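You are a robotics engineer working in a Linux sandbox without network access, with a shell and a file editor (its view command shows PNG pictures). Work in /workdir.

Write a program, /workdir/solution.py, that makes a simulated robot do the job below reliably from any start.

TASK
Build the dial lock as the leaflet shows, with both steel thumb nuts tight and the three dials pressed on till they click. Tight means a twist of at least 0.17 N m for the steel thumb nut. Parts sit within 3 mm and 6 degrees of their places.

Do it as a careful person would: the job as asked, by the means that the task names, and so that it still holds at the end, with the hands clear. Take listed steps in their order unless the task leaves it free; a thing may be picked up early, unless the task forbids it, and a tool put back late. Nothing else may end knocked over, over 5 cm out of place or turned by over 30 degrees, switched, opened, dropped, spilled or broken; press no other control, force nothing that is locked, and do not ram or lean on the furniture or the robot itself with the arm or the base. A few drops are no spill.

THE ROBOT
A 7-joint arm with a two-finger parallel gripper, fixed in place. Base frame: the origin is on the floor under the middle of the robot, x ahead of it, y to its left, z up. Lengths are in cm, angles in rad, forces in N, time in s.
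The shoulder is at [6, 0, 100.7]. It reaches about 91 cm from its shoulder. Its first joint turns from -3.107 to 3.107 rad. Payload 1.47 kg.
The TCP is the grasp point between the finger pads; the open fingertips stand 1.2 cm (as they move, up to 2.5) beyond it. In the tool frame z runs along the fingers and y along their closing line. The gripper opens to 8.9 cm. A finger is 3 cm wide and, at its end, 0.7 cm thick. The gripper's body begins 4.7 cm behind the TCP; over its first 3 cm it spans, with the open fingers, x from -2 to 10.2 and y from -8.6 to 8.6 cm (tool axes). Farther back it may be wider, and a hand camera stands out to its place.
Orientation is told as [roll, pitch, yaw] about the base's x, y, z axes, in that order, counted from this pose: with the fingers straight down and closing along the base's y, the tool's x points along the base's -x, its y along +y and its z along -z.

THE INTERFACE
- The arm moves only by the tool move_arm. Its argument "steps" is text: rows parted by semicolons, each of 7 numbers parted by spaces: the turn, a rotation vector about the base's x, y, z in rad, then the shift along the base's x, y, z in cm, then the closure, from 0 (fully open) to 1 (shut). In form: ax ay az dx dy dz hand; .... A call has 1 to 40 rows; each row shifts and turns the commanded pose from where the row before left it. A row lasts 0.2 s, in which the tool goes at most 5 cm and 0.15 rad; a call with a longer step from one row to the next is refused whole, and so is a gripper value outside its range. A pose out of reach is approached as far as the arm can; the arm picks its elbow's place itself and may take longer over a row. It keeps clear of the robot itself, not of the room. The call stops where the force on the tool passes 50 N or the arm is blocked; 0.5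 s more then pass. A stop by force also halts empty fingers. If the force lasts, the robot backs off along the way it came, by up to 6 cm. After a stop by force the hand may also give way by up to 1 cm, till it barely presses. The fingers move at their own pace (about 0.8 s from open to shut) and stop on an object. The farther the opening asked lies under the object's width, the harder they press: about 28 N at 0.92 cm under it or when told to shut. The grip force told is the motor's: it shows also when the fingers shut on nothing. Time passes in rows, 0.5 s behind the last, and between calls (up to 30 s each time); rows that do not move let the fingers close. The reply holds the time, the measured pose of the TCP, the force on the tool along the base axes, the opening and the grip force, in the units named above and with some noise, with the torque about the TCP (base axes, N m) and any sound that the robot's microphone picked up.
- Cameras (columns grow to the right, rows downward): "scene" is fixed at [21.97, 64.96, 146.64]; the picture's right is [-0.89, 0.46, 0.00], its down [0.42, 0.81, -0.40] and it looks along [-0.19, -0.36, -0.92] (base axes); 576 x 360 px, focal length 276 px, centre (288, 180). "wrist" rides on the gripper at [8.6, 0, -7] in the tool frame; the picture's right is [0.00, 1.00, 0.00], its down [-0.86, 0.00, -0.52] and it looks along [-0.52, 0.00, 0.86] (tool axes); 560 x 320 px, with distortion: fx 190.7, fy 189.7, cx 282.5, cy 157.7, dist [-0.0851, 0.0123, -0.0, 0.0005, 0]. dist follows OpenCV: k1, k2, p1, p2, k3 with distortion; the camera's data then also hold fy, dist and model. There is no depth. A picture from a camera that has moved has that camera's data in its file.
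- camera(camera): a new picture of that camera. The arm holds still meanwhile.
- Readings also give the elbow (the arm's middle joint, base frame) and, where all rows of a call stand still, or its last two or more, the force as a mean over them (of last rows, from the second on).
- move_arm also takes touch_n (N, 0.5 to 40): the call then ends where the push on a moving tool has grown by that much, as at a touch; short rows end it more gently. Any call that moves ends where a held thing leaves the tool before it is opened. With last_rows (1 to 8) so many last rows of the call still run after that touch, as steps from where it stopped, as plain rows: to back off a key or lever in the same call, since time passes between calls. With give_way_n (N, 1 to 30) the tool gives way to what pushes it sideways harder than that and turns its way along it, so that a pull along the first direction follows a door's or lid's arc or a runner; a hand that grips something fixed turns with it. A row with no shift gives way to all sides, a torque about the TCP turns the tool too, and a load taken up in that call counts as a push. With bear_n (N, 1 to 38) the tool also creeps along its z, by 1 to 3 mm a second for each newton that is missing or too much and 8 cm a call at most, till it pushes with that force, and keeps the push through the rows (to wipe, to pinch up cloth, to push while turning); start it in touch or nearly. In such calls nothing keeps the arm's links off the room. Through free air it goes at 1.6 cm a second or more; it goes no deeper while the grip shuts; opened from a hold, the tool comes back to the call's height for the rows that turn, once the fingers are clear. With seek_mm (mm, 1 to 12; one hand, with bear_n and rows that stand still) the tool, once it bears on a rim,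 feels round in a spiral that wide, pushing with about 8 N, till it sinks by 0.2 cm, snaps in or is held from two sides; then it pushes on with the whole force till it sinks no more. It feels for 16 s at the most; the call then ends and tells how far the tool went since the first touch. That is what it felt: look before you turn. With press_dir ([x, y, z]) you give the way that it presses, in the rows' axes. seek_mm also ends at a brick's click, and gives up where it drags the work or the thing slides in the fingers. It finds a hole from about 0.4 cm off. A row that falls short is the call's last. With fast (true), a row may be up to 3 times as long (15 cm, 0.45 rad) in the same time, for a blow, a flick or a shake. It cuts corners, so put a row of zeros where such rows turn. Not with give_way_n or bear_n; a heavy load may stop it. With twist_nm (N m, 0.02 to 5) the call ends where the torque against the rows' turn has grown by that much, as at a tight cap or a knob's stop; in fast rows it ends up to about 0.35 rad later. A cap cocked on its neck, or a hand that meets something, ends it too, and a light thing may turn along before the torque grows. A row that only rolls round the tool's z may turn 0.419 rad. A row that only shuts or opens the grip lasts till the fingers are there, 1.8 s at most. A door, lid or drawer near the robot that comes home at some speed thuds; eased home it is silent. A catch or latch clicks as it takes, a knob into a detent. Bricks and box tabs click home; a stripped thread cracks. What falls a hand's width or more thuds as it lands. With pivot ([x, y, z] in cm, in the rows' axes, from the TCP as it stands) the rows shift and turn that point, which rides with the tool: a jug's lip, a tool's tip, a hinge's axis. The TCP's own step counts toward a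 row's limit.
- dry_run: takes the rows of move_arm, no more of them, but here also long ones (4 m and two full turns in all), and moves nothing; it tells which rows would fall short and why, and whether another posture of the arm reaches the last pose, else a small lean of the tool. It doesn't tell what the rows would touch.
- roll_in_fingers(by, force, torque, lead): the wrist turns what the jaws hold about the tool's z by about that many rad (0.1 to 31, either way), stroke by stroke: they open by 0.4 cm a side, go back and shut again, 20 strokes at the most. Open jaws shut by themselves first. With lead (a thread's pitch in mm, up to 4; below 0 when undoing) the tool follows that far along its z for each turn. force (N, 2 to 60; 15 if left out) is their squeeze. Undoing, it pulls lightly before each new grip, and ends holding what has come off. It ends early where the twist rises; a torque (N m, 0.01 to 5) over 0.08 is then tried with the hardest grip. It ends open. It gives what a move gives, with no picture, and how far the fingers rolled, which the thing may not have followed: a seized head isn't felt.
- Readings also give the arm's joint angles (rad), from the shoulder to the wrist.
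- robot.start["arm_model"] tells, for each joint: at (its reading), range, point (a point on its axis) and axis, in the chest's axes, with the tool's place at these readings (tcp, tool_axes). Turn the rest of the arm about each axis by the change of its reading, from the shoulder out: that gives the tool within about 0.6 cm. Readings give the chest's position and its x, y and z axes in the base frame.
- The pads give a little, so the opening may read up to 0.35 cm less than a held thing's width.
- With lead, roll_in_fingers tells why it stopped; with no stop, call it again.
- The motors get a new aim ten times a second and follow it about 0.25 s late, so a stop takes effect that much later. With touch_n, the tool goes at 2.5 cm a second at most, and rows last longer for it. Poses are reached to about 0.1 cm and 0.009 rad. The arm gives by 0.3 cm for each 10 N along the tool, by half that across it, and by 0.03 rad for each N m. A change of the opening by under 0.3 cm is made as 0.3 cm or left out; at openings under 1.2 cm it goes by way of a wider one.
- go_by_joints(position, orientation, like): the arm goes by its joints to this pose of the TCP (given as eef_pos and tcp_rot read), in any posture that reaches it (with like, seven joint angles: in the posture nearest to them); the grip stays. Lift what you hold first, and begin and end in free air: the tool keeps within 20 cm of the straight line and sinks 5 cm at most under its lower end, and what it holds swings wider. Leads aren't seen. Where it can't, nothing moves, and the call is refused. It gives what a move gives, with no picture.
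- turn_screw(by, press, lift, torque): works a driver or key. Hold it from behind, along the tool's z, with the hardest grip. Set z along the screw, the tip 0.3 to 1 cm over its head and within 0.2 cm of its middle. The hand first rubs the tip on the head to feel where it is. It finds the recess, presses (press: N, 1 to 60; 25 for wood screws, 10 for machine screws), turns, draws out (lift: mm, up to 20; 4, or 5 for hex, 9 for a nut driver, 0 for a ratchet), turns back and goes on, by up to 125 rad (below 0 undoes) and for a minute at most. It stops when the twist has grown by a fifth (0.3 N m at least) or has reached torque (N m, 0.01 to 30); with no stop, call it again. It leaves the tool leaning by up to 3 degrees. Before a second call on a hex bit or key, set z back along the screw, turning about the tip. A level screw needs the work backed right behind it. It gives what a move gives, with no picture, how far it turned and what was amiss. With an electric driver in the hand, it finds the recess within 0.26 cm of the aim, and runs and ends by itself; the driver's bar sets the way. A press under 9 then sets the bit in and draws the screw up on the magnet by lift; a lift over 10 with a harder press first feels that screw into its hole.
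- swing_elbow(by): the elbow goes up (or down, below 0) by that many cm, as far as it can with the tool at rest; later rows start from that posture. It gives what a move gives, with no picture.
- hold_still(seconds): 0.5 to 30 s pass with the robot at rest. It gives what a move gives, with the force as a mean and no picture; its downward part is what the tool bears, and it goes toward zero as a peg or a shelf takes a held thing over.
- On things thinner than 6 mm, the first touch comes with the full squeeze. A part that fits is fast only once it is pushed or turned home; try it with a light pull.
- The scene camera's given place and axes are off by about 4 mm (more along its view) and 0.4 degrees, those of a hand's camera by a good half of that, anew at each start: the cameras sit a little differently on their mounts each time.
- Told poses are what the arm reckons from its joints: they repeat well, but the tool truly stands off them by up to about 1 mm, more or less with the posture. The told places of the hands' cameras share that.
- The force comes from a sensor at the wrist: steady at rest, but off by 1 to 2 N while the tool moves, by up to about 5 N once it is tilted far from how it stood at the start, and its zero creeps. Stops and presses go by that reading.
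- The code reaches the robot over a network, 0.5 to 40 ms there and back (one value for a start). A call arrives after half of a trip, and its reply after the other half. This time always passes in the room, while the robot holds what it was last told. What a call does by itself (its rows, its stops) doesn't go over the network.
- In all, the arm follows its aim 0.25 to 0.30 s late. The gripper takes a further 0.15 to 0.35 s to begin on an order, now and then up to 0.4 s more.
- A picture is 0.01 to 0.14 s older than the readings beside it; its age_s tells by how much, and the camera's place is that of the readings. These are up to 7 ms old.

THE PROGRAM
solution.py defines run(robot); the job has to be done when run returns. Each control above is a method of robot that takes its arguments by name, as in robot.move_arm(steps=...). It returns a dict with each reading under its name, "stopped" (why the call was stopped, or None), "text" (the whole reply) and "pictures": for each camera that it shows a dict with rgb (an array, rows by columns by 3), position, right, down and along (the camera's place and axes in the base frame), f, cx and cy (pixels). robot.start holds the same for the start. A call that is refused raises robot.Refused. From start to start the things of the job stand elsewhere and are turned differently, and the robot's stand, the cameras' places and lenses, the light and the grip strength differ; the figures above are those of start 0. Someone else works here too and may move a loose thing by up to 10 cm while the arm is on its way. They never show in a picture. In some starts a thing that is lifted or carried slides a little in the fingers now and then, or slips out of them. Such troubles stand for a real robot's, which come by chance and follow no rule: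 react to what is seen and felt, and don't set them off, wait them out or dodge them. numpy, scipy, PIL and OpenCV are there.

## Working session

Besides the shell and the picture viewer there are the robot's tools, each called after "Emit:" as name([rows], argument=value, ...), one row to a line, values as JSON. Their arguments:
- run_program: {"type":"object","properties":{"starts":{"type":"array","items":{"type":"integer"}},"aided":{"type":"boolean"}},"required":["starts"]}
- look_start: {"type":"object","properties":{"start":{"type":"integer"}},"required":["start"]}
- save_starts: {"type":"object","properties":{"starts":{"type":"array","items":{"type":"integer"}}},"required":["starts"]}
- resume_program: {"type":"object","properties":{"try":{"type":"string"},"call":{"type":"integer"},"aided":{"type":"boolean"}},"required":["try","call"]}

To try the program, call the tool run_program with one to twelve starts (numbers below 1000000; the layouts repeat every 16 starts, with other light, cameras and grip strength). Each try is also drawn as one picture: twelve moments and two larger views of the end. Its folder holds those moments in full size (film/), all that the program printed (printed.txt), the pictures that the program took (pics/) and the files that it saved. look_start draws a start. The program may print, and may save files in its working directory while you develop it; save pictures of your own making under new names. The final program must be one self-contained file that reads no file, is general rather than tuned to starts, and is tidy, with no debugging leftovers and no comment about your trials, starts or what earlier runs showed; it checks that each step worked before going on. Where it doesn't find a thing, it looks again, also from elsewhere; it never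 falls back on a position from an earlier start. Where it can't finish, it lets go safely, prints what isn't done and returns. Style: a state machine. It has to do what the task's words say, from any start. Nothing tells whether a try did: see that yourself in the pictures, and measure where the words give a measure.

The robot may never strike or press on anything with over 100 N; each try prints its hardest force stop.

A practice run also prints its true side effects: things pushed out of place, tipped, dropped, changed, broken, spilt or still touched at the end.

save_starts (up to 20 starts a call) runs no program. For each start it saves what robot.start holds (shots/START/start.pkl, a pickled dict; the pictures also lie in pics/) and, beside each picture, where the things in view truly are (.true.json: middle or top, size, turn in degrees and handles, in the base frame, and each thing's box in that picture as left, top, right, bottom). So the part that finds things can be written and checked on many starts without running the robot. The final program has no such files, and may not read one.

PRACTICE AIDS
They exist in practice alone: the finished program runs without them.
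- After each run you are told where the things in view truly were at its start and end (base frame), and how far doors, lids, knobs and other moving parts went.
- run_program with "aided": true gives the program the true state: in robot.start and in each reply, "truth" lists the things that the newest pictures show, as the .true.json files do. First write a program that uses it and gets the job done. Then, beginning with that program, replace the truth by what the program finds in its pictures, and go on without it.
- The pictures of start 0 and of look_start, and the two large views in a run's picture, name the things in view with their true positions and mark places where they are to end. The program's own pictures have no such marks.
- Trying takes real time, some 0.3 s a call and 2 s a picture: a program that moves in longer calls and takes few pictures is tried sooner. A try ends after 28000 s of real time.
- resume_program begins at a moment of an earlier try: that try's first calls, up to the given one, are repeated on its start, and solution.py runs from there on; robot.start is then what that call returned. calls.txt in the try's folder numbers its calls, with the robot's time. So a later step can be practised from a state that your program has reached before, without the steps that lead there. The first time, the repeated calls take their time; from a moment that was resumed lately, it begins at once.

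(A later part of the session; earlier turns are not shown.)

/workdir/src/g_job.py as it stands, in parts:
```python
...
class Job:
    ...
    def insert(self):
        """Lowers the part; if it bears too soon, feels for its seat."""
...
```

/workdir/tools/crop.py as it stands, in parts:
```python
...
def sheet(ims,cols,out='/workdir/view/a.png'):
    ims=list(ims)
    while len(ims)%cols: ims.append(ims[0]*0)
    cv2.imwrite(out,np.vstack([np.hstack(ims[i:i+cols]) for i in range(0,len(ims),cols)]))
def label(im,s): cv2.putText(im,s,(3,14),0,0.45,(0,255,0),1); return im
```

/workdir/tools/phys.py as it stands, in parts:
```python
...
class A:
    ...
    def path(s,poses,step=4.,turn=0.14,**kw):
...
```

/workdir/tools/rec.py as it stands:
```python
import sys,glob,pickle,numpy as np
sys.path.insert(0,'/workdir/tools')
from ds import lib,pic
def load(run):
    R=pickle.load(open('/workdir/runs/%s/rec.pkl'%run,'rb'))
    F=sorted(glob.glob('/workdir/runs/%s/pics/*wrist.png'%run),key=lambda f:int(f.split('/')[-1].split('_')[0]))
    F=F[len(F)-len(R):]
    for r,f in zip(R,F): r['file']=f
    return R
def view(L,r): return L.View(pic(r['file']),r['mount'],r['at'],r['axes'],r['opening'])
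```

```bash
cd /workdir && cat src/e_parts.py; cat tools/build.py; cat tools/drop.py; cat tools/summ.py
```

```text
# ---------------------------------------------------------------- the kit, as the leaflet shows it

@dataclass(eq=False)
class Kind:
    """A sort of part: how it looks and how it is held."""
    name: str
    pattern: Pattern
    edges: list
    size: tuple                 # length, width, height
    grip: float                 # width between the pads
    tips: float                 # height of the fingertips over its underside
    headings: tuple = ()        # the tool's headings in the part's frame; any if empty
    rests: tuple = (0.0,)       # heights over the table at which it may lie
    strokes: tuple = ()         # if it has fallen over: the grip's heights before and after each righting stroke

    @property
    def round(self):
        return not self.headings


def wheel(name, pattern, rim_colour, rim_step, bore_colour):
    edges = [circle(1.7, 0.8, rim_colour, rim_step), circle(0.31, 2.6, bore_colour, 0.2)]
    return Kind(name + " code wheel", pattern, edges, (3.4, 3.4, 2.6), 1.55, 1.05)


RED = wheel("red", RED_DISC, "redness", -0.2, "redness")
WHITE = wheel("white", GREY_DISC, "blueness", -0.15, "light")
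BLUE = wheel("blue", BLUE_DISC, "warmth", 0.2, "blueness")
BAR = Kind("locking bar", BRASS_ROD, sides(15.0, 1.0, 0.9, "brass", -0.1, 0.9), (15.0, 1.8, 3.2), 0.87, 1.45,
           headings=(0.0, np.pi, np.pi / 2))
COVER = Kind("cover", DRAB_PLATE, sides(24.0, 5.8, 0.6, "warmth", 0.05, 0.6), (24.0, 5.8, 0.6), 5.8, -0.9,
             headings=(0.0, np.pi), rests=(1.4, 0.0))
NUT = Kind("steel thumb nut", GREY_DISC,
           [circle(1.22, 1.4, "warmth", 0.05), circle(0.31, 1.4, "blueness", 0.1)], (2.45, 2.45, 1.4), 2.4, 0.25)
DIAL = Kind("dial", GREY_DISC, [circle(1.53, 1.65, "warmth", 0.05)], (3.2, 3.2, 1.7), 3.15, 0.25)
WHEELS = (RED, WHITE, BLUE)
KINDS = WHEELS + (NUT, DIAL, BAR, COVER)
OUTLINES = {                    # as the parts stand out against the lock
    **{kind: kind.edges[:1] for kind in WHEELS},
    BAR: sides(15.0, 1.0, 0.9, "warmth", -0.1, 0.35), COVER: sides(24.0, 5.8, 0.6, "light", 0.1),
    NUT: [circle(1.22, 1.4, "light", -0.1)], DIAL: [circle(1.53, 1.65, "light", -0.1)]}


def on_side(kind, pattern, size, grip, stroke):
    """A part that has fallen toward its y. Its frame lies under the point that is gripped."""
    return Kind(kind.name, pattern, [], size, grip, max(stroke[0] - 0.7, 0.2), (np.pi / 2, -np.pi / 2),
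                strokes=(stroke,))


def fallen_wheels(kind, colour):
    lying = shape_pattern(colour, 1.7, (3.2, 1.0, 0.0), (2.3, 1.7, 0.05), (1.3, 1.1, 1.55))
    rim = replace(kind.edges[0], points=kind.edges[0].points + 1.8 * UP)
    return [replace(kind, edges=[rim], grip=3.35, tips=1.4, strokes=((2.2, 1.75), (1.7, 1.3))),
            on_side(kind, lying, (3.4, 4.6, 3.4), 3.35, (1.7, 1.3))]


UPTURNED_NUT = replace(NUT, edges=[circle(1.22, 0.9, "warmth", 0.05)], strokes=((0.45, 1.3), (1.2, 1.05)))
LEANING_COVER = replace(COVER, edges=[])
FALLEN = {                      # how each part may lie after a fall
    RED: fallen_wheels(RED, "red"), WHITE: fallen_wheels(WHITE, "greyish"), BLUE: fallen_wheels(BLUE, "blue"),
    BAR: [on_side(BAR, shape_pattern("yellow", 0.7, (14.8, 0.9, -2.15), (0.8, 2.2, -0.55)),
                  (15.0, 5.4, 1.4), 0.87, (0.6, 1.4))],
    COVER: [LEANING_COVER],
    NUT: [on_side(NUT, shape_pattern("greyish", 1.4, (1.9, 1.0, 0.0), (1.1, 0.45, -0.72)),
                  (2.45, 1.9, 2.45), 2.4, (1.2, 1.05))],
    DIAL: [replace(DIAL, edges=[circle(1.58, 1.7, "warmth", 0.05), circle(0.31, 1.7, "light", 0.1)],
                   strokes=((0.85, 1.7), (1.6, 1.1))),
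           on_side(DIAL, shape_pattern("greyish", 2.0, (2.6, 1.85, 0.0)), (3.2, 1.7, 3.2), 3.15, (1.6, 1.1))]}


@dataclass(eq=False)
class Step:
    """A part's place in the lock's frame. The heights are those of its underside."""
    kind: Kind
    x: float
    y: float
    entry: float                # above this it touches nothing
    release: float              # it is lowered to here
    home: float                 # and ends here

    def __str__(self):
        return f"the {self.kind.name} at X = {self.x:+.1f} cm"


AXLES = (-5.5, 0.0, 5.5)
STEPS = ([Step(kind, x, 0.7, 5.9, 2.7, 2.2) for kind, x in zip(WHEELS, AXLES)]
         + [Step(BAR, 0.0, -2.03, 4.0, 2.35, 2.2), Step(COVER, 0.0, 0.0, 5.9, 4.5, 3.5)]
         + [Step(NUT, x, 0.0, 5.4, 4.8, 4.1) for x in (-10.4, 10.4)]
         + [Step(DIAL, x, 0.7, 5.9, 5.1, 4.85) for x in AXLES])


def notch_yaw(view, pose, kind, span=np.pi):
    """The turn of a code wheel, within the span round that of the pose; its notch lies along its own y."""
    rim = kind.edges[0]
    angles = pose.yaw + np.pi / 2 + np.arange(-span, span, np.radians(2))
    outside = view.sample(rim.colour, pose.at + 1.53 * along(angles) + rim.points[0] * UP) / rim.step
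    return angles[ndimage.gaussian_filter1d(outside, 3, mode="wrap").argmax()] - np.pi / 2


def right_way_round(view, pose, colour, marks):
    """The pose, or its half turn, that has the marks of that colour at these points."""
    spots = np.array(marks)[:, None] + grid(0.1, 0.05).reshape(-1, 3)
    turns = [pose, Pose(pose.at, pose.yaw + np.pi)]
    shown = [view.sample(colour, turn.world(spots)).mean() for turn in turns]
    note('way', shown=shown)
    return turns[int(np.argmax(shown))] if abs(shown[0] - shown[1]) > 0.25 else None


def upturned(view, pose):
    """Whether a nut lies on its head: seen aslant, its bore then shows off the middle of its rim."""
    rim, bore = (fit(view, pose, [edge], (0.4, 0.2))[0] for edge in NUT.edges)
    return apart(rim.at, bore.at) > 0.15


def still_there(view, kind, part):
    pose, share = fit(view, part, kind.edges[:1], (0.4, 0.2), turning=not kind.round)
    note('hover', moved=part.local(pose.at), share=share, turn=pose.yaw - part.yaw)
    return share > 0.3 and apart(pose.at, part.at) < 0.25


def measure(view, kind, guess, table):
    """The pose of a part near the guess, or None if it is not of that kind."""
    spans = (0.6, 0.3, 0.15) if kind.round else (0.9, 0.45, 0.2, 0.15)
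    pose, share = max((fit(view, Pose(guess.at * FLAT + (table + rest) * UP, guess.yaw), kind.edges, spans,
                           turning=not kind.round) for rest in kind.rests), key=lambda result: result[1])
    note('measure', kind=kind.name, pose=pose, share=share)
    if share < 0.55:
        return None
    if kind in WHEELS:
        return Pose(pose.at, notch_yaw(view, pose, kind))
    if kind is BAR:
        return right_way_round(view, pose, "yellow", [(x, 0.72, 0.85) for x in (-5.5, 5.5)])
    if kind is COVER:
        return right_way_round(view, pose, "red", [(x, 2.65, 0.6) for x in AXLES])
    if kind is DIAL:
        middle, face = (view.sample("light", pose.world(circle(radius, 1.7, "light", 0).points)).mean()
                        for radius in (0.15, 0.65))
        return pose if middle > 0.75 * face else None
    return pose


def identify(view, kinds, guess, table):
    """Which of these kinds lies near the guess, standing or fallen, and its pose; or (None, None)."""
    postures = kinds + [fallen for kind in kinds for fallen in FALLEN[kind]]
    for kind in postures:
        pose = measure(view, kind, guess, table) if kind.edges else None
        if pose:
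            return kind, pose
    hits = [(score, kind, pose) for kind in postures if not kind.edges
            for score, pose in search(view, kind.pattern, guess.at * FLAT + table * UP, 3.2, cell=0.1)]
    note('lying', hits=[(round(hit[0], 2), hit[1].name, hit[2]) for hit in sorted(hits, key=lambda hit: -hit[0])[:3]])
    return max([(0.5, None, None)] + hits, key=lambda hit: hit[0])[1:]


def relief(points):
    """How high the lock's base and tray stand at these points of its frame."""
    x, y, _ = np.moveaxis(points, -1, 0)
    return 1.8 * box(27.0, 9.0)(x, y) + 1.7 * box(24.0, 5.8)(x, y)


def new_thing(before, after, lock):
    """The pose of the largest thing on or beside the lock that only the later picture shows, or None."""
    spots = grid(18.0, 0.125)[72:-72] + 4.6 * UP
    old, new = (np.dstack([view.sample(name, lock.world(spots)) for name in ("light", "warmth", "redness", "wood")])
                for view in (before, after))
    change = abs(new - old)[..., :3].sum(axis=2) / (np.maximum(old, new)[..., 0] + 0.15)
    changed = (change > 0.3) & (old[..., 0] * new[..., 0] > 0) & ((new[..., 3] < 0.5) | (relief(spots) > 0))
    labels, _ = ndimage.label(ndimage.binary_opening(ndimage.binary_closing(changed, iterations=2), iterations=3))
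    blob = spots[labels == np.bincount(labels[labels > 0], minlength=2)[1:].argmax() + 1]
    note('blob', size=len(blob), change=change, labels=labels)
    if len(blob) < 120:
        return None
    middle, eye = blob.mean(axis=0), lock.local(after.camera()[0])
    middle += (middle - eye) * (relief(middle) + 1.1 - middle[2]) / (middle - eye)[2]
    x, y = np.linalg.eigh(np.cov(blob[:, :2].T))[1][:, 1]
    return Pose(lock.world(middle), lock.yaw + np.arctan2(y, x))


class Chart:
    """What the pictures show of the table round the lock: where it is bare, and where it is built up."""
    HALF, CELL = 56.0, 0.5

    def __init__(self, lock):
        self.lock = lock
        self.points = lock.world(grid(self.HALF, self.CELL))
        self.bare = np.zeros(self.points.shape[:2], bool)
        self.wood = self.bare.copy()        # bare in any picture
        self.table = self.bare.copy()
        self.height = np.zeros(self.bare.shape)

    def add(self, view):
        wood = ndimage.binary_opening(view.sample("wood", self.points) > 0.5, np.ones((2, 2)))
        self.bare = np.where(view.sample("seen", self.points) > 0.5, wood, self.bare)
        self.wood |= wood
        labels, _ = ndimage.label(self.wood)
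        top = labels == np.bincount(labels[labels > 0], minlength=1).argmax()
        hull = np.zeros(top.shape, np.uint8)
        cv2.fillConvexPoly(hull, cv2.convexHull(np.argwhere(top.T).astype(np.int32)), 1)
        self.table = ndimage.binary_erosion(hull, iterations=2)
        # A wide thing on the table behind the lock is taken for a leaflet, which leans back from its foot.
        behind = self.lock.local(self.points)[..., 1] > 6.0
        wide = ndimage.maximum_filter(ndimage.minimum_filter(~top, 24), 24) & behind
        depth = np.cumsum(wide & self.table, axis=0) * self.CELL
        self.height = ndimage.maximum_filter(np.minimum(2.2 * depth, 27.0) * wide, 5)

    def cells(self, points):
        index = np.round((self.lock.local(points)[..., :2] + self.HALF) / self.CELL).astype(int)
        index = np.clip(index, 0, len(self.points) - 1)
        return index[..., 1], index[..., 0]

    def clears(self, stance, opening, heights=None):
        """Whether the hand keeps off the leaflets in this stance, or over the heights given."""
        points = stance.outline(opening)
        height = (self.height if heights is None else heights)[self.cells(points)]
        return bool(np.all((height == 0) | (points[:, 2] - self.lock.at[2] > height)))

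    def skyline(self):
        """How high the leaflets, the lock and all other things on the table may be."""
        x, y, _ = np.moveaxis(grid(self.HALF, self.CELL), 2, 0)
        things = np.maximum(3.8 * (self.table & ~self.bare), 7.0 * box(25.0, 7.0)(x, y))
        return np.maximum(self.height, ndimage.maximum_filter(things, 7))

    def room(self):
        """For each cell, the distance to the nearest thing or edge of the table."""
        return ndimage.distance_transform_edt(self.bare) * self.CELL

    def free_poses(self, near, length, turns):
        """Poses on bare table within easy reach, turned so from the way outward: roomy and near ones first."""
        room, reach = self.room(), apart(self.points, SHOULDER)
        spots = self.points[(room > 3.0) & (reach > 34) & (reach < 62)][::3]
        yaws = azimuth(spots.T)[:, None] + turns
        span = spots[:, None, None] + np.linspace(-0.5, 0.5, 7)[:, None] * length * along(yaws)[:, :, None]
        cost = apart(spots, near) + 3 * np.maximum(44 - apart(spots, SHOULDER), 0)
        cost = cost[:, None] - 12 * np.minimum(room[self.cells(span)].min(axis=2), 6.0)
        for i, j in zip(*np.unravel_index(np.argsort(cost, axis=None, kind="stable"), cost.shape)):
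            yield Pose(spots[i] * FLAT + self.lock.at[2] * UP, yaws[i, j])
import sys,glob,re
src=''.join(open(f).read() for f in sorted(glob.glob('/workdir/src/*.py')))
if sys.argv[1:]==['final']:
    src=''.join(l for l in src.splitlines(True) if not l.lstrip().startswith('note('))
    src=re.sub(r'\n{4,}','\n\n\n',src)
else:
    src+=open('/workdir/tools/hooks.py').read()
    for f in sys.argv[1:]: src+='\n'+open(f).read()
compile(src,'solution.py','exec'); open('/workdir/solution.py','w').write(src); print(len(src.splitlines()),'lines')
# dev: let each part fall once somewhere over the lock (the cover: also beside its rest)
_bring=Job.bring; _seen=[]
def _drop(j):
    n=len(j.steps)
    if _seen.count(n)>=DROP.get(n,0): return _bring(j)
    _seen.append(n); rng=np.random.default_rng(int(abs(j.lock.at.sum())*1000)+n+len(_seen))
    p=Pose(j.lock.world((rng.uniform(-12,12),rng.uniform(-3.3,3.3),CARRY)),j.lock.yaw+rng.uniform(-.7,.7))
    if n==6:
        a=j.rest; f=rng.uniform(.15,.4) if _seen.count(6)==1 else rng.uniform(.5,.8)
        p=Pose((a.at+f*(j.lock.at-a.at))*FLAT+(j.table+CARRY)*UP,j.lock.yaw+(1-f)*wrap(a.yaw-j.lock.yaw))
    j.travel(j.hold.stance_for(p))
    if j.holding(): j.arm.open_to(j.hold.width+2.5)
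    _log('## let fall',j.step.kind.name,np.round(j.lock.local(p.at),1)); j.attempts=1
    return j.dropped
_drop.__name__='bring'; Job.bring=_drop
DROP={6:2,5:1,4:1,3:1,2:1,1:1}
import sys,re,glob,numpy as np
# compact anomaly report per run:  summ.py 019
for d in sorted(sum((glob.glob('/workdir/runs/%s*'%a) for a in sys.argv[1:]),[])):
    try: L=open(d+'/log.txt').read().split('\n')
    except Exception: continue
    ev=[];cur='';held=None;turns=[];push=[];picks=0
    for l in L:
        m=re.match(r'== \[(\d+) t\d+\] (\S+) (.*) (\d+)$',l)
        if m:
            n=m[1];cur=m[3].split(' ')[0 if 'wheel' in m[3] else -1]+m[4]
            if m[2]=='pick': picks+=1
            if m[2] not in ('unfold','find_case','measure_case','find_part','pick','insert','tighten','press','withdraw','bring_nearer','look_over','inspect'): ev.append('%s:%s@%s'%(m[2],cur,n))
        v=lambda: np.array(re.search(r'd=\[([^\]]*)\]',l)[1].split(),float)
        if l.startswith('   held') and 'TRUE' in l: held=v()
        if l.startswith('   over') and 'TRUE' in l and held is not None:
            t=int(l.split('tilt ')[-1])
            if np.linalg.norm(v()-held)>.22 or t>2: ev.append('SLID:%s@%s%s t%d'%(cur,n,np.round(v()-held,2).tolist(),t))
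        if 'left the tool' in l: ev.append('LEFT')
        if 'seek_mm' in l: ev.append('seek:%s%s'%(cur,'' if 'it sank' in l else '(NO)'))
        if l.startswith('   tight') and 'twist' in l: turns.append(round(float(re.search(r'turned=(\S+)',l)[1])/6.283,1))
        if l.startswith('   push'): push.append(int(float(re.search(r'force=\[([^\]]*)\]',l)[1].split()[2])))
        if l.startswith('   hover'):
            sh=float(re.search(r'share=(\S+)',l)[1])
            if sh<.45: ev.append('hover:%s %.2f'%(cur,sh))
        if l.startswith('   placed') and 'TRUE' in l and (int(l.split('tilt ')[-1])>2 or abs(v()[:2]).max()>.35): ev.append('PLACED:%s%s t%s'%(cur,v().tolist(),l.split('tilt ')[-1]))
        if 'stopped' in l and not any(k in l for k in ('touch','it sank','twist at the wrist','left the tool','seek_mm')): ev.append('STOP@'+l.split()[0]+l.split('|')[-1][:60])
        if 'heard' in l and 'snap' not in l: ev.append('HEARD@'+l.split()[0]+l.split('|')[-1][:30])
        if l.startswith('   placed'):
            sh=float(re.search(r'share=(\S+)',l)[1]); off=np.linalg.norm(np.array(re.search(r'off=\[([^\]]*)\]',l)[1].split(),float))
            if sh<.45 or off>.24: ev.append('check:%s %.2f %.2f'%(cur,sh,off))
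        if 'Traceback' in l: ev.append('CRASH')
    out=[]
    for e in ev:
        if out and out[-1][0].split('@')[0]==e.split('@')[0]: out[-1][1]+=1
        else: out.append([e,1])
    print(d.split('/')[-1],'picks',picks,'turns',turns,'push',push,'|',' '.join(e+('x%d'%k if k>1 else '') for e,k in out))
```

```bash
cd /workdir && for s in 24 27 30; do echo "=== $s"; grep -nE "^== |let fall|dragged|stray|lying|measure |way |Stopped" runs/033_start$s/log.txt | awk '/cover/{f=1} f' | cut -c1-230 | head -60; done
```

```text
=== 24
90:== [201 t322] find_part cover 6
91:   measure kind=cover pose=Pose([23.01 38.57 75.44],137.5) share=0.925  TRUE black lock cover d=[ 0.03 -0.02  0.26] yaw -43.0 tilt 0
92:   way shown=(0.000,0.567) 
93:== [203 t324] pick cover 6
97:## let fall cover [ -6.8 -10.7   7.8]
98:== [217 t345] dropped cover 6
100:== [220 t350] find_stray cover 6
102:   stray ([-6.4, -8.4, 1.1], -179) TRUE [([-7.1, -9.9, 0.3], 3, 0)]
103:   measure kind=cover pose=Pose([29.96 40.77 74.04],138.0) share=0.825  TRUE black lock cover d=[-0.   -0.05  0.26] yaw -42.0 tilt 0
104:   way shown=(0.000,0.474) 
105:== [226 t357] pick cover 6
109:## let fall cover [-2.2 -3.5  7.8]
110:== [239 t378] dropped cover 6
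112:== [242 t383] find_stray cover 6
114:   stray ([2.0, -8.0, 1.1], -171) TRUE []
115:== [246 t388] drag_cover cover 6
118:   dragged by=[ 1.233  1.815 -7.324] force=[-1.3 -0.1  1.6] 
119:== [255 t409] find_part cover 6
120:== [258 t414] find_part cover 6
121:   measure kind=cover pose=Pose([32.8  37.78 74.04],148.6) share=0.875  TRUE black lock cover d=[ 0.01 -0.02  0.26] yaw -32.0 tilt 0
122:   way shown=(0.000,0.483) 
123:== [260 t416] pick cover 6
127:== [268 t430] drag_cover cover 6
130:   dragged by=[ 2.25   3.65  -7.404] force=[-1.8 -1.3  6.8] 
131:== [279 t455] find_part cover 6
132:   measure kind=cover pose=Pose([34.25 40.22 74.04],135.1) share=0.893  TRUE black lock cover d=[0.02 0.05 0.26] yaw -45.0 tilt 0
133:   way shown=(0.000,0.523) 
134:== [284 t463] pick cover 6
137:== [292 t475] find_part cover 6
138:   measure kind=cover pose=Pose([34.27 40.2  74.04],135.1) share=0.963  TRUE black lock cover d=[0.05 0.05 0.26] yaw -45.0 tilt 0
139:   way shown=(0.000,0.530) 
140:== [295 t480] pick cover 6
143:== [298 t487] find_part cover 6
144:   measure kind=cover pose=Pose([34.28 40.19 74.04],135.1) share=0.963  TRUE black lock cover d=[0.06 0.05 0.26] yaw -45.0 tilt 0
145:   way shown=(0.000,0.511) 
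146:== [301 t492] pick cover 6
149:== [309 t504] find_part cover 6
150:   measure kind=cover pose=Pose([34.25 40.21 74.04],135.1) share=0.963  TRUE black lock cover d=[0.03 0.04 0.26] yaw -45.0 tilt 0
151:   way shown=(0.000,0.549) 
152:== [312 t509] pick cover 6
155:== [320 t522] find_part cover 6
156:   measure kind=cover pose=Pose([34.26 40.2  74.04],135.1) share=0.893  TRUE black lock cover d=[0.05 0.04 0.26] yaw -45.0 tilt 0
157:   way shown=(0.000,0.542) 
158:== [323 t526] pick cover 6
161:== [331 t539] find_part cover 6
162:   measure kind=cover pose=Pose([34.28 40.2  74.04],135.1) share=0.964  TRUE black lock cover d=[0.06 0.05 0.26] yaw -45.0 tilt 0
163:   way shown=(0.000,0.557) 
164:== [334 t544] pick cover 6
167:== [341 t555] find_part cover 6
168:   measure kind=cover pose=Pose([34.28 40.22 74.04],135.1) share=0.964  TRUE black lock cover d=[0.04 0.07 0.26] yaw -45.0 tilt 0
169:   way shown=(0.000,0.630) 
170:== [344 t560] pick cover 6
173:== [349 t569] find_part cover 6
174:   measure kind=cover pose=Pose([34.28 40.2  74.04],135.2) share=0.963  TRUE black lock cover d=[0.05 0.06 0.26] yaw -45.0 tilt 0
175:   way shown=(0.000,0.539) 
176:== [352 t574] pick cover 6
179:== [357 t582] find_part cover 6
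180:   measure kind=cover pose=Pose([34.25 40.21 74.04],135.1) share=0.950  TRUE black lock cover d=[0.02 0.04 0.26] yaw -45.0 tilt 0
181:   way shown=(0.000,0.505) 
182:== [360 t587] pick cover 6
=== 27
68:== [165 t262] find_part cover 6
69:   measure kind=cover pose=Pose([29.26 40.   75.44],125.7) share=0.950  TRUE black lock cover d=[-0.05  0.11  0.26] yaw -54.0 tilt 0
70:   way shown=(0.000,0.635) 
71:== [167 t264] pick cover 6
75:## let fall cover [-10.8  -7.1   7.8]
76:== [178 t282] dropped cover 6
78:== [181 t286] find_stray cover 6
80:   stray ([-9.0, -6.8, 1.1], 176) TRUE [([-10.7, -7.3, 2.0], -2, 5)]
81:   measure kind=cover pose=Pose([36.4  38.48 75.44],133.0) share=0.464 
82:   lying hits=((1.000,cover,Pose([36.38 38.07 74.04],130.0)),(1.000,cover,Pose([36.28 38.17 74.04],130.0)),(1.000,cover,Pose([36.38 38.17 74.04],130.0))) 
83:== [187 t294] pick cover 6
84:== [187 t294] drag_cover cover 6
87:   dragged by=[ 1.308  1.037 -5.777] force=[-0.9 -1.4  1.6] 
88:== [193 t313] find_part cover 6
89:   lying hits=((1.000,cover,Pose([37.39 39.26 74.04],132.5))) 
90:== [196 t318] pick cover 6
91:== [196 t318] drag_cover cover 6
94:   dragged by=[ 0.3    0.37  -5.657] force=[-0.5 -0.8  1.1] 
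95:== [204 t338] find_part cover 6
96:   lying hits=((1.000,cover,Pose([37.24 39.33 74.04],132.5))) 
97:== [207 t342] pick cover 6
98:== [207 t342] drag_cover cover 6
101:   dragged by=[ 0.31   0.41  -5.617] force=[-0.5 -0.5  0.4] 
102:== [211 t358] find_part cover 6
103:   lying hits=((1.000,cover,Pose([37.25 39.29 74.04],132.5))) 
104:== [214 t363] pick cover 6
105:== [214 t363] drag_cover cover 6
108:   dragged by=[ 0.38   0.44  -5.607] force=[-1.  -1.7  2.8] 
109:== [219 t379] find_part cover 6
110:   lying hits=((1.000,cover,Pose([37.18 39.38 74.04],132.5))) 
111:== [222 t384] pick cover 6
112:== [222 t384] drag_cover cover 6
115:   dragged by=[ 0.41   0.4   -5.617] force=[-0.3 -0.8  0.8] 
116:== [230 t404] find_part cover 6
117:   lying hits=((1.000,cover,Pose([37.14 39.48 74.04],132.5))) 
118:== [233 t409] pick cover 6
119:== [233 t409] drag_cover cover 6
122:   dragged by=[ 0.39   0.41  -5.597] force=[-0.3 -1.1  1.2] 
123:== [242 t429] find_part cover 6
124:   lying hits=((1.000,cover,Pose([37.08 39.44 74.04],132.5))) 
125:== [245 t434] pick cover 6
126:== [245 t434] drag_cover cover 6
129:   dragged by=[ 0.29   0.4   -5.677] force=[0.2 0.4 0.2] 
130:== [252 t453] find_part cover 6
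131:   lying hits=((1.000,cover,Pose([36.97 39.64 74.04],132.5))) 
132:== [255 t458] pick cover 6
133:== [255 t458] drag_cover cover 6
136:   dragged by=[ 0.32   0.4   -5.647] force=[-1.5 -2.   2.5] 
137:== [264 t478] find_part cover 6
138:   lying hits=((1.000,cover,Pose([36.84 39.69 74.04],132.5))) 
139:== [267 t483] pick cover 6
140:== [267 t483] drag_cover cover 6
143:   dragged by=[ 0.35   0.41  -5.657] force=[-0.5 -0.3  0.7] 
144:== [276 t504] find_part cover 6
145:   lying hits=((1.000,cover,Pose([36.79 39.75 74.04],132.5))) 
146:== [279 t509] pick cover 6
147:== [279 t509] drag_cover cover 6
150:   dragged by=[ 0.48   0.41  -5.627] force=[-1.3 -1.7  1.7] 
151:== [287 t528] find_part cover 6
152:   lying hits=((1.000,cover,Pose([36.82 39.71 74.04],132.5))) 
=== 30
66:== [167 t255] find_part cover 6
68:   measure kind=cover pose=Pose([40.98 20.25 75.43],90.5) share=0.950  TRUE black lock cover d=[0.05 0.08 0.27] yaw -90.0 tilt 0
69:   way shown=(0.000,0.758) 
70:== [170 t258] pick cover 6
74:## let fall cover [-15.3  -7.    7.8]
75:== [180 t275] dropped cover 6
77:== [183 t279] find_stray cover 6
79:   stray ([-10.0, -5.8, 1.1], 173) TRUE [([-15.1, -6.9, 1.8], -3, 7)]
81:== [188 t285] drag_cover cover 6
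84:   dragged by=[ 1.568 -0.159 -5.428] force=[-1.1  0.   1. ] 
85:== [192 t298] find_part cover 6
86:== [195 t303] find_part cover 6
87:   lying hits=((1.000,cover,Pose([44.05 13.97 74.03],85.0)),(1.000,cover,Pose([44.15 13.97 74.03],85.0)),(1.000,cover,Pose([44.25 13.97 74.03],85.0))) 
88:== [199 t308] pick cover 6
89:== [199 t308] drag_cover cover 6
92:   dragged by=[ 2.57  -0.191 -5.508] force=[-1.3  0.5  1. ] 
93:== [204 t325] find_part cover 6
94:   lying hits=((1.000,cover,Pose([44.22 14.03 74.03],80.0)),(1.000,cover,Pose([44.32 14.03 74.03],80.0)),(1.000,cover,Pose([44.42 14.03 74.03],80.0))) 
95:== [209 t332] pick cover 6
96:== [209 t332] drag_cover cover 6
99:   dragged by=[ 2.5   -0.31  -5.508] force=[-1.5  0.3  1.2] 
100:== [218 t353] find_part cover 6
101:   lying hits=((1.000,cover,Pose([44.72 14.22 74.03],72.5)),(1.000,cover,Pose([44.52 14.32 74.03],72.5)),(1.000,cover,Pose([44.62 14.32 74.03],72.5))) 
102:== [223 t360] pick cover 6
103:== [223 t360] drag_cover cover 6
106:   dragged by=[ 2.11  -0.58  -5.498] force=[-1.4  0.2  1.6] 
107:== [229 t379] find_part cover 6
108:   lying hits=((1.000,cover,Pose([44.83 14.34 74.03],67.5)),(1.000,cover,Pose([44.73 14.44 74.03],67.5)),(1.000,cover,Pose([44.83 14.44 74.03],67.5))) 
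109:== [234 t387] pick cover 6
110:== [234 t387] drag_cover cover 6
113:   dragged by=[ 2.06  -0.83  -5.478] force=[-1.6  1.   1.7] 
114:== [242 t407] find_part cover 6
115:   lying hits=((1.000,cover,Pose([44.84 14.51 74.03],67.5)),(1.000,cover,Pose([44.94 14.51 74.03],67.5)),(1.000,cover,Pose([44.64 14.61 74.03],67.5))) 
116:== [247 t414] pick cover 6
117:== [247 t414] drag_cover cover 6
120:   dragged by=[ 2.09  -0.9   -5.488] force=[-1.8  0.6  1.7] 
121:== [254 t433] find_part cover 6
122:   lying hits=((1.000,cover,Pose([44.83 14.51 74.03],67.5)),(1.000,cover,Pose([44.93 14.51 74.03],67.5)),(1.000,cover,Pose([45.03 14.51 74.03],67.5))) 
123:== [259 t441] pick cover 6
124:== [259 t441] drag_cover cover 6
127:   dragged by=[ 2.13  -0.83  -5.468] force=[-1.8  0.8  1.9] 
128:== [268 t463] find_part cover 6
129:   lying hits=((1.000,cover,Pose([45.06 14.63 74.03],62.5)),(1.000,cover,Pose([44.86 14.73 74.03],62.5)),(1.000,cover,Pose([44.96 14.73 74.03],62.5))) 
130:== [273 t470] pick cover 6
131:== [273 t470] drag_cover cover 6
134:   dragged by=[ 1.97  -0.95  -5.458] force=[-2.   1.   1.9] 
135:== [282 t493] find_part cover 6
136:   lying hits=((1.000,cover,Pose([44.98 14.73 74.03],62.5)),(1.000,cover,Pose([45.08 14.73 74.03],62.5)),(1.000,cover,Pose([44.88 14.83 74.03],62.5))) 
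137:== [287 t500] pick cover 6
138:== [287 t500] drag_cover cover 6
141:   dragged by=[ 2.05  -1.11  -5.478] force=[-1.5  0.8  1.5] 
142:== [296 t521] find_part cover 6
143:   lying hits=((1.000,cover,Pose([45.03 14.72 74.03],62.5)),(1.000,cover,Pose([45.13 14.72 74.03],62.5)),(1.000,cover,Pose([45.03 14.82 74.03],60.0))) 
144:== [301 t528] pick cover 6
145:== [301 t528] drag_cover cover 6
148:   dragged by=[ 2.04  -1.01  -5.478] force=[-1.5  1.5  1.4] 
149:== [310 t550] find_part cover 6
150:   lying hits=((1.000,cover,Pose([45.27 14.91 74.03],60.0)),(1.000,cover,Pose([45.07 15.01 74.03],60.0)),(1.000,cover,Pose([45.17 15.01 74.03],60.0))) 
151:== [315 t557] pick cover 6
152:== [315 t557] drag_cover cover 6
```

```bash
cd /workdir && sed -n 83,100p runs/033_start27/log.txt | cut -c1-260; echo; sed -n 123,146p runs/033_start24/log.txt | cut -c1-260; echo; grep -n "" runs/033_start27/calls.txt | sed -n 188,204p | cut -c1-300; ls runs/033_start24 runs/033_start24/pics | head -40; cat tools/hooks.py
```

```text
== [187 t294] pick cover 6
== [187 t294] drag_cover cover 6
     #192 move_arm {'touch_n': 4.0} [36.38, 38.08, 78.73] F [-0.3, 0.1, 0.2] w 0.0 | stopped in row 21: touch (line)
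     #193 move_arm {'bear_n': 6.0, 'touch_n': 20.0} [37.69, 39.11, 78.66] F [-0.9, -1.4, 1.6] w 0.0 | stopped in row 12: touch (line)
   dragged by=[ 1.308  1.037 -5.777] force=[-0.9 -1.4  1.6] 
== [193 t313] find_part cover 6
   lying hits=((1.000,cover,Pose([37.39 39.26 74.04],132.5))) 
== [196 t318] pick cover 6
== [196 t318] drag_cover cover 6
     #203 move_arm {'touch_n': 4.0} [37.34, 39.24, 78.6] F [-0.7, -0.6, 0.8] w 0.0 | stopped in row 22: touch (line)
     #204 move_arm {'bear_n': 6.0, 'touch_n': 20.0} [37.69, 39.63, 78.78] F [-0.5, -0.8, 1.1] w 0.0 | stopped in row 6: touch (line)
   dragged by=[ 0.3    0.37  -5.657] force=[-0.5 -0.8  1.1] 
== [204 t338] find_part cover 6
   lying hits=((1.000,cover,Pose([37.24 39.33 74.04],132.5))) 
== [207 t342] pick cover 6
== [207 t342] drag_cover cover 6
     #210 move_arm {'touch_n': 4.0} [37.25, 39.35, 78.58] F [-0.9, -1.2, 0.8] w 0.0 | stopped in row 22: touch (line)
     #211 move_arm {'bear_n': 6.0, 'touch_n': 20.0} [37.55, 39.74, 78.82] F [-0.5, -0.5, 0.4] w 0.0 | stopped in row 6: touch (line)

== [260 t416] pick cover 6
   plan best=(-0.213,Hold([0.   0.   2.33] turn 180 tilt 0.00 w 0.00),0.600,True) 
   hover moved=[ 0.    -0.009  0.   ] share=0.868 turn=-0.000 
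     #267 move_arm {'touch_n': 5.0} [32.76, 37.88, 77.24] F [-0.3, 0.6, 1.1] w 6.96 | stopped in row 9: touch (line)
== [268 t430] drag_cover cover 6
     #278 move_arm {'touch_n': 4.0} [32.83, 37.8, 77.06] F [-0.6, 0.0, 2.2] w 0.0 | stopped in row 26: touch (line)
     #279 move_arm {'bear_n': 6.0, 'touch_n': 20.0} [35.05, 41.43, 77.04] F [-1.8, -1.3, 6.8] w 0.0 | stopped in row 22: touch (line)
   dragged by=[ 2.25   3.65  -7.404] force=[-1.8 -1.3  6.8] 
== [279 t455] find_part cover 6
   measure kind=cover pose=Pose([34.25 40.22 74.04],135.1) share=0.893  TRUE black lock cover d=[0.02 0.05 0.26] yaw -45.0 tilt 0
   way shown=(0.000,0.523) 
== [284 t463] pick cover 6
   plan best=(19.763,Hold([0.   0.   2.33] turn 180 tilt 0.00 w 0.00),0.600,True) 
   hover moved=[0.   0.04 0.  ] share=0.000 turn=-0.003 
== [292 t475] find_part cover 6
   measure kind=cover pose=Pose([34.27 40.2  74.04],135.1) share=0.963  TRUE black lock cover d=[0.05 0.05 0.26] yaw -45.0 tilt 0
   way shown=(0.000,0.530) 
== [295 t480] pick cover 6
   plan best=(19.763,Hold([0.   0.   2.33] turn 180 tilt 0.00 w 0.00),0.600,True) 
   hover moved=[0.    0.044 0.   ] share=0.000 turn=-0.001 
== [298 t487] find_part cover 6
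   measure kind=cover pose=Pose([34.28 40.19 74.04],135.1) share=0.963  TRUE black lock cover d=[0.06 0.05 0.26] yaw -45.0 tilt 0
   way shown=(0.000,0.511) 
== [301 t492] pick cover 6

188:188 300.5 s move_arm
189:189 303.0 s move_arm
190:190 304.2 s move_arm
191:191 305.3 s move_arm
192:192 310.0 s move_arm
193:193 312.8 s move_arm
194:194 315.2 s move_arm
195:195 317.8 s move_arm
196:196 317.8 s camera
197:197 323.8 s move_arm
198:198 326.3 s move_arm
199:199 327.5 s move_arm
200:200 328.6 s move_arm
201:201 329.8 s move_arm
202:202 330.9 s move_arm
203:203 335.8 s move_arm
204:204 337.5 s move_arm
runs/033_start24:
blob174.png
blob222.png
blob244.png
calls.txt
chart.png
film
film.png
joints.txt
log.txt
pics
printed.txt
rec.pkl
solution.py

runs/033_start24/pics:
000_scene.json
000_scene.png
000_wrist.json
000_wrist.png
005_wrist.json
005_wrist.png
007_wrist.json
007_wrist.png
011_wrist.json
011_wrist.png
016_wrist.json
016_wrist.png
020_wrist.json
020_wrist.png
022_wrist.json
022_wrist.png
027_wrist.json
027_wrist.png
034_wrist.json
034_wrist.png
038_wrist.json
038_wrist.png
041_wrist.json
041_wrist.png


# ======== dev hooks
import pickle as _pk, traceback as _tb
_S = {'state': ('', '', 0), 'n': 0, 'truth': {}, 'rec': [], 'robot': None}
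np.set_printoptions(precision=3, suppress=True, linewidth=250)
def _log(*a):
    with open('log.txt', 'a') as f: print(*a, file=f)
def _fmt(v):
    if isinstance(v, Pose) and 0: pass
    if isinstance(v, Pose): return 'Pose(%s,%.1f)' % (np.round(v.at, 2), np.degrees(wrap(v.yaw)))
    if isinstance(v, Hold): return 'Hold(%s turn %.0f tilt %.2f w %.2f)' % (np.round(v.offset, 2), np.degrees(v.turn), v.tilt, v.width)
    if isinstance(v, (View, Job, Arm)): return ''
    if isinstance(v, (tuple, list)): return '(' + ','.join(_fmt(x) for x in v) + ')'
    if isinstance(v, (float, np.floating)): return '%.3f' % v
    return str(v)
def note(tag, **kw):
    if tag == 'look':
        a = kw['arm']; _S['rec'].append(dict(n=_S['n'], at=a.at, axes=a.axes, opening=a.opening, mount=a.mount.copy(), truth=_S.get('last'), state=_S.get('state'), notes=[]))
        return
    if tag == 'state':
        j = kw['job']; _S['state'] = (kw['name'], j.steps[0].kind.name if j.steps else '', len(j.steps)); _S['job'] = j
        
        if kw['name'] not in ('begin_step','let_go','check','bring'): _log('== [%d t%.0f]' % (_S['n'], j.arm.reply['time']), *_S['state'])
        return
    if tag == 'blob':
        cv2.imwrite('blob%d.png' % _S['n'], np.dstack([np.clip(kw['change'] * 300, 0, 255)] * 2 + [(kw['labels'] > 0) * 255]).astype(np.uint8)[::-1]); kw = dict(size=kw['size'])
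    if tag == 'stray' and _S.get('last'):
        j = _S['job']; key = j.step.kind.name if 'wheel' in j.step.kind.name else j.step.kind.name.split()[-1]
        done = [j.seat(0, s).at for s in STEPS if s not in j.steps and s.kind is j.step.kind]
        T = [(np.round(j.lock.local(t['centre']), 1).tolist(), round(t['yaw'] - np.degrees(j.lock.yaw)), t['tilt']) for t in _S['last'] if t['name'].endswith(key) and all(apart(np.array(t['centre']), d) > .5 for d in done)]
        _log('   stray', kw['pose'] and (np.round(j.lock.local(kw['pose'].at), 1).tolist(), round(np.degrees(kw['pose'].yaw - j.lock.yaw))), 'TRUE', [t for t in T if abs(t[0][0]) < 19 and abs(t[0][1]) < 10]); return
    if tag == 'chart':
        j = kw['job']; c = j.chart
        cv2.imwrite('chart.png', cv2.resize(np.dstack([c.bare * 200, c.table * 90, (c.height>0)*60+c.height * 7]).astype(np.uint8)[::-1],None,fx=2,fy=2,interpolation=0))
        _log('  sightings', [(s.pattern.terms[0][0], *np.round(j.lock.local(s.pose.at)[:2]).astype(int).tolist(), round(float(s.score), 2)) for s in j.sightings]); return
    if _S['rec']:
        _S['rec'][-1]['notes'].append((tag, {k: ((v.at, v.yaw) if isinstance(v, Pose) else (v.kind.name, v.offset, v.turn, v.tilt, v.width) if isinstance(v, Hold) else v)
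                                              for k, v in kw.items() if isinstance(v, (Pose, Hold, float, int, str, np.ndarray))}))
    extra = ''
    if _S.get('last') and tag in ('measure', 'held', 'over', 'placed', 'slid'):
        j = _S['job']; ref = kw['pose'].at if tag == 'measure' else j.seat(0).at if tag == 'placed' else j.arm.at
        T = [t for t in _S['last'] if 'rest' not in t['name']]
        if T and not (tag == 'measure' and kw['share'] < .55):
            key = j.step.kind.name.split()[-1]; T = [t for t in T if tag == 'measure' or t['name'].endswith(key)] or T
            t = min(T, key=lambda t: apart(np.array(t['centre']), ref)); c = np.array(t['centre'])
            if tag == 'measure': d = kw['pose'].local(c)
            elif tag == 'placed': d = j.lock.local(c) - (j.step.x, j.step.y, 0)
            else: d = (c - j.arm.at) @ j.arm.axes
            extra = ' TRUE %s d=%s yaw %s tilt %s' % (t['name'], np.round(d, 2), t['yaw'], t['tilt'])
    if tag == 'measure' and kw['share'] < .4: return
    if tag == 'push' and 'snap' not in _S['job'].arm.heard and kw['force'][2] < 40: return
    if tag != 'fit' or _S.get('fits'): _log('  ', tag, *('%s=%s' % (k, _fmt(v)) for k, v in kw.items() if _fmt(v)), extra)
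class _Proxy:
    def __init__(s, r): s._r = r; s.start = r.start; s.Refused = r.Refused
    def __getattr__(s, name):
        f = getattr(s._r, name)
        def call(**kw):
            _S['n'] += 1; o = f(**kw)
            if name == 'camera': _S['last'] = o.get('truth')
            elif 'eef_pos' in o:
                with open('joints.txt', 'a') as jf: print(_S['n'], name[:5], _S['state'][0], _S['state'][2], 't%.1f r %.2f z %.2f az %.3f' % (o['time'], apart(np.array(o['eef_pos']), SHOULDER), o['eef_pos'][2], azimuth(o['eef_pos'])), np.round(o['joint angles'], 2), np.round(o['elbow']), file=jf)
                if _S['n'] > _S.get('max', 1e9): raise SystemExit
                txt = ' / '.join(l for l in o['text'].split('\n') if l.startswith(('stopped', 'out of reach', 'heard', 'the tool went', 'fingers rolled')) or ':' not in l)
                if txt: _log('     #%d' % _S['n'], name, {k: v for k, v in kw.items() if k != 'steps'}, o.get('eef_pos'), 'F', o.get('force'), 'w', o.get('width'), '|', txt.replace('; the commanded pose is now the measured one', '').replace("; the commanded pose now lies on the row's line, as far along as the tool got", ' (line)').replace('the force on the tool changed by as much as was asked', 'touch'))
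            return o
        return call
_run = run
def run(robot):
    try: _run(_Proxy(robot))
    except Exception: _log(_tb.format_exc()); raise
    finally: _pk.dump(_S['rec'], open('rec.pkl', 'wb'))
```

```bash
cd /workdir && for s in 21; do echo "=== $s"; grep -nE "^== |let fall|dragged|stray|lying|measure |way |Stopped|#.*touch" runs/033_start$s/log.txt | awk '/cover/{f=1} f' | cut -c1-200 | head -36; done; grep -hE "let fall cover|stray" runs/032_start*/log.txt | grep -A2 "let fall cover" | cut -c1-200; cat tools/slips.py; python3 tools/slips.py 0 2>&1 | tail -40 | cut -c1-200
```

```text
=== 21
70:== [166 t257] find_part cover 6
71:   measure kind=cover pose=Pose([19.23 43.79 75.41],145.3) share=0.950  TRUE black lock cover d=[-0.1   0.03  0.29] yaw -35.0 tilt 0
72:   way shown=(0.000,0.624) 
73:== [168 t259] pick cover 6
77:## let fall cover [-10.4  -9.6   7.8]
78:== [181 t280] dropped cover 6
80:== [184 t284] find_stray cover 6
82:   stray ([-8.8, -7.6, 1.1], -178) TRUE [([-9.9, -8.4, 1.1], 2, 16)]
83:   lying hits=((1.000,cover,Pose([29.18 43.77 74.01],135.0)),(1.000,cover,Pose([29.08 43.87 74.01],135.0)),(1.000,cover,Pose([29.18 43.87 74.01],135.0))) 
84:== [190 t292] pick cover 6
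85:== [190 t292] drag_cover cover 6
86:     #193 move_arm {'touch_n': 4.0} [29.22, 43.77, 77.97] F [-0.2, 0.2, 1.2] w 0.0 | stopped in row 24: touch (line)
87:     #194 move_arm {'bear_n': 6.0, 'touch_n': 20.0} [31.02, 45.64, 77.05] F [-0.8, -1.5, 1.5] w 0.0 | stopped in row 15: touch (line)
88:   dragged by=[ 1.837  1.865 -7.357] force=[-0.8 -1.5  1.5] 
89:== [194 t309] find_part cover 6
90:   measure kind=cover pose=Pose([29.81 44.7  74.01],135.4) share=0.825  TRUE black lock cover d=[-0.06  0.07  0.29] yaw -45.0 tilt 0
91:   way shown=(0.000,0.600) 
92:== [199 t316] pick cover 6
95:     #208 move_arm {'touch_n': 5.0} [29.81, 44.71, 78.59] F [-0.6, -0.2, 1.4] w 6.95 | stopped in row 6: touch (line)
96:== [209 t331] drag_cover cover 6
97:     #214 move_arm {'touch_n': 4.0} [29.86, 44.62, 77.02] F [-0.2, -0.1, 1.1] w 0.0 | stopped in row 26: touch (line)
98:   dragged by=[-3.758 -3.716 -7.367] force=[1.4 2.  5.8] 
99:== [215 t347] find_part cover 6
101:   measure kind=cover pose=Pose([25.91 40.96 74.01],137.5) share=0.925  TRUE black lock cover d=[-0.11 -0.02  0.29] yaw -43.0 tilt 0
102:   way shown=(0.000,0.509) 
103:== [219 t352] pick cover 6
106:     #228 move_arm {'touch_n': 5.0} [25.93, 40.92, 77.25] F [-0.4, 0.1, 1.2] w 6.99 | stopped in row 9: touch (line)
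107:== [229 t367] drag_cover cover 6
108:     #235 move_arm {'touch_n': 4.0} [25.89, 40.93, 77.04] F [0.0, 0.1, 0.5] w 0.0 | stopped in row 26: touch (line)
109:   dragged by=[ 3.621  3.942 -7.377] force=[-3.3 -2.6  7.3] 
110:== [236 t384] find_part cover 6
111:   measure kind=cover pose=Pose([29.56 44.96 74.01],135.3) share=0.825  TRUE black lock cover d=[-0.14  0.08  0.29] yaw -45.0 tilt 0
112:   way shown=(0.000,0.591) 
113:== [239 t389] pick cover 6
116:     #246 move_arm {'touch_n': 5.0} [28.97, 45.66, 78.58] F [-0.7, -0.2, 1.3] w 6.99 | stopped in row 6: touch (line)
117:== [247 t402] drag_cover cover 6
## let fall cover [ 5.6 -2.6  7.8]
== [377 t636] find_stray cover 6
   stray ([4.4, -3.4, 2.9], 172) TRUE [([5.4, -4.0, 3.0], -9, 34)]
--
## let fall cover [-2.1  0.2  7.8]
== [364 t616] find_stray cover 6
   stray ([-2.3, 0.2, 4.6], -142) TRUE [([-4.4, -1.5, 5.1], 39, 29)]
--
## let fall cover [-0.3  1.1  7.8]
== [483 t853] find_stray cover 6
   stray ([-0.2, 6.1, 1.1], -179) TRUE [([-0.4, 6.3, 1.4], -1, 22)]
import re,glob,numpy as np,sys
tot=0
for d in sorted(sum((glob.glob('/workdir/runs/%s*'%a) for a in sys.argv[1:]),[])):
    try: L=open(d+'/log.txt').read().split('\n')
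    except Exception: continue
    lock=None;part=None;st=''
    for l in L:
        m=re.search(r'lock pose=Pose\(\[([^\]]*)\],([-\d.]+)',l)
        if m: lock=np.array(m[1].split(),float);yaw=np.radians(float(m[2]))
        m=re.search(r'(?:measure|lying) .*pose=Pose\(\[([^\]]*)\]',l)
        if m: part=np.array(m[1].split(),float)
        if l.startswith('=='): st=l
        if l.startswith('   held'): tot+=1
        if 'left the tool' in l and lock is not None:
            p=np.array(re.search(r'\[([^\]]*)\] F',l)[1].split(','),float); q=p-lock
            c,s=np.cos(yaw),np.sin(yaw)
            print(d.split('/')[-1],st[3:].split('] ')[1],'| in lock',np.round([c*q[0]+s*q[1],-s*q[0]+c*q[1],q[2]],1),'from part %.1f'%np.linalg.norm((p-part)[:2]), l.split('|')[-1][:20])
print('holds',tot)
016_start4 pick steel thumb nut 4 | in lock [17.5  3.5 10.3] from part 4.2  stopped in row 4: t
016_start4 pick steel thumb nut 4 | in lock [14.1  1.9 10.2] from part 8.2  stopped in row 5: t
016_start4 set_down dial 2 | in lock [22.7  8.8 10.5] from part 11.0  stopped in row 5: t
019_start2 pick blue code wheel 8 | in lock [-10.6   7.8  11.4] from part 2.5  stopped in row 7: t
020_start12 pick steel thumb nut 4 | in lock [ 29.1 -15.4  10.6] from part 0.3  stopped in row 5: t
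020_start15 pick red code wheel 10 | in lock [-27.2  -5.   12.2] from part 4.0  stopped in row 9: t
025_start9 pick blue code wheel 8 | in lock [-17.3  -0.   11.2] from part 6.1  stopped in row 8: t
029_start3 pick blue code wheel 8 | in lock [-11.    2.5  11.2] from part 18.9  stopped in row 14: 
029_start3 pick locking bar 7 | in lock [-23.6   7.7  11.8] from part 2.5  stopped in row 6: t
029_start3 set_down steel thumb nut 5 | in lock [ 20.1 -14.   10.7] from part 6.0  stopped in row 8: t
029_start3 pick steel thumb nut 5 | in lock [12.6  6.6  3.7] from part 0.5  stopped in row 1: t
030_start12 pick steel thumb nut 5 | in lock [15.5 -2.6 10.6] from part 0.1  stopped in row 5: t
030_start15 pick white code wheel 9 | in lock [-24.   -8.9  11.5] from part 11.7  stopped in row 10: 
030_start15 pick white code wheel 9 | in lock [-17.9  -2.6  11.5] from part 11.8  heard: thud / stopp
030_start15 pick steel thumb nut 4 | in lock [ 9.6  1.9 10.6] from part 10.7  stopped in row 10: 
030_start15 pick dial 3 | in lock [26.3  2.8 10.6] from part 1.2  stopped in row 5: t
030_start16 set_down white code wheel 9 | in lock [-19.8  -3.5   4.9] from part 10.3  stopped in row 8: t
030_start16 pick dial 3 | in lock [23.5 -4.9 10.4] from part 3.8  stopped in row 6: t
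030_start18 pick red code wheel 10 | in lock [-15.4   4.5  11.4] from part 7.3  stopped in row 8: t
030_start18 pick dial 1 | in lock [27.2 -3.6 10.6] from part 2.2  stopped in row 6: t
030_start20 pick cover 6 | in lock [-11.9  -9.2  10.4] from part 4.1  stopped in row 7: t
030_start9 stand_up dial 3 | in lock [ 10.3 -17.7   5. ] from part 7.7  stopped in row 5: t
031_start22 pick locking bar 7 | in lock [21.1  4.1 11.6] from part 7.0  stopped in row 8: t
031_start22 pick steel thumb nut 5 | in lock [ 0.8 -4.7 10.5] from part 6.6  stopped in row 8: t
031_start22 pick steel thumb nut 5 | in lock [3.3 6.7 9.9] from part 0.9  stopped in row 4: t
031_start22 pick dial 3 | in lock [16.8 -6.7 10.6] from part 5.2  stopped in row 7: t
031_start22 stand_up dial 1 | in lock [ 15.5 -13.3   5.2] from part 7.8  stopped in row 15: 
031_start31 pick locking bar 7 | in lock [ 10.3 -11.6  11.8] from part 3.1  stopped in row 6: t
032_start24 stand_up red code wheel 10 | in lock [-29.2 -13.4   5.2] from part 16.3  stopped in row 9: t
033_start24 pick locking bar 7 | in lock [ 29.7 -10.7  11.9] from part 0.7  stopped in row 5: t
holds 584
```

```bash
cd /workdir && ls runs/033_start24/pics | grep png | sed -n 30,60p | tr '\n' ' '; ls runs/033_start21/pics | grep png | sed -n 30,50p | tr '\n' ' '; cat tools/crop.py; grep -A8 '"cover rest"' -r shots/0/pics/000_scene.true.json | head -30; python3 - <<'E'
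import json
for t in json.load(open('/workdir/shots/0/pics/000_scene.true.json')):
    if 'rest' in str(t): print(t)
E
```

```text
118_wrist.png 124_wrist.png 126_wrist.png 129_wrist.png 132_wrist.png 135_wrist.png 144_wrist.png 150_wrist.png 162_wrist.png 164_wrist.png 168_wrist.png 176_wrist.png 181_wrist.png 189_wrist.png 192_wrist.png 203_wrist.png 206_wrist.png 209_wrist.png 215_wrist.png 218_wrist.png 228_wrist.png 233_wrist.png 235_wrist.png 237_wrist.png 247_wrist.png 250_wrist.png 256_wrist.png 258_wrist.png 260_wrist.png 262_wrist.png 271_wrist.png 120_wrist.png 132_wrist.png 138_wrist.png 140_wrist.png 143_wrist.png 145_wrist.png 148_wrist.png 155_wrist.png 161_wrist.png 163_wrist.png 165_wrist.png 173_wrist.png 176_wrist.png 188_wrist.png 195_wrist.png 197_wrist.png 199_wrist.png 208_wrist.png 211_wrist.png 217_wrist.png 219_wrist.png import sys; sys.path.insert(0,'/workdir/tools')
from rec import *
import cv2
def crop(L,r,c,half=2.8,size=240):
    v=view(L,r); im=cv2.imread(r['file']); p=v.project(np.array(c,float))
    d=np.linalg.norm(v.camera()[0]-c); h=half*190/d
    M=np.array([[2*h/size,0,p[0]-h],[0,2*h/size,p[1]-h]])
    return cv2.warpAffine(im,M,(size,size),flags=cv2.INTER_CUBIC|cv2.WARP_INVERSE_MAP),p,d
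def sheet(ims,cols,out='/workdir/view/a.png'):
    ims=list(ims)
    while len(ims)%cols: ims.append(ims[0]*0)
    cv2.imwrite(out,np.vstack([np.hstack(ims[i:i+cols]) for i in range(0,len(ims),cols)]))
def label(im,s): cv2.putText(im,s,(3,14),0,0.45,(0,255,0),1); return im
```

```bash
cd /workdir && cat tools/rec.py; python3 - <<'E'
import sys; sys.path.insert(0,'/workdir/tools')
from crop import *
import glob
ims=[]
for run,ns in (('033_start24',(203,260,284)),('033_start21',(190,199,219)),('033_start27',(187,)),('033_start30',(199,))):
    R=load(run)
    for n in ns:
        r=min(R,key=lambda r:abs(r['n']-n)); ims.append(label(cv2.imread(r['file']),'%s %d'%(run,r['n'])))
sheet(ims,2)
E
python3 -c "
import json,glob
f=glob.glob('/workdir/shots/0/*/*scene.true.json')+glob.glob('/workdir/shots/0/*scene.true.json')
d=json.load(open(f[0])); d=d if isinstance(d,list) else d.get('things',d)
for t in d: print(t) if 'cover' in str(t) else 0"
```

```text
import sys,glob,pickle,numpy as np
sys.path.insert(0,'/workdir/tools')
from ds import lib,pic
def load(run):
    R=pickle.load(open('/workdir/runs/%s/rec.pkl'%run,'rb'))
    F=sorted(glob.glob('/workdir/runs/%s/pics/*wrist.png'%run),key=lambda f:int(f.split('/')[-1].split('_')[0]))
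    F=F[len(F)-len(R):]
    for r,f in zip(R,F): r['file']=f
    return R
def view(L,r): return L.View(pic(r['file']),r['mount'],r['at'],r['axes'],r['opening'])
{'name': 'black lock cover', 'centre': [29.6, 39.4, 75.7], 'size': [24.0, 5.8, 0.6], 'yaw': -34.0, 'tilt': 0, 'foot_top_z': [75.4, 76.0], 'box': [170, 205, 264, 238]}
{'name': 'blue latch cover', 'centre': [4.2, 72.1, 74.2], 'size': [5.0, 11.4, 0.5], 'yaw': -42.0, 'tilt': 0, 'foot_top_z': [74.0, 74.5], 'box': [352, 267, 380, 321]}
```

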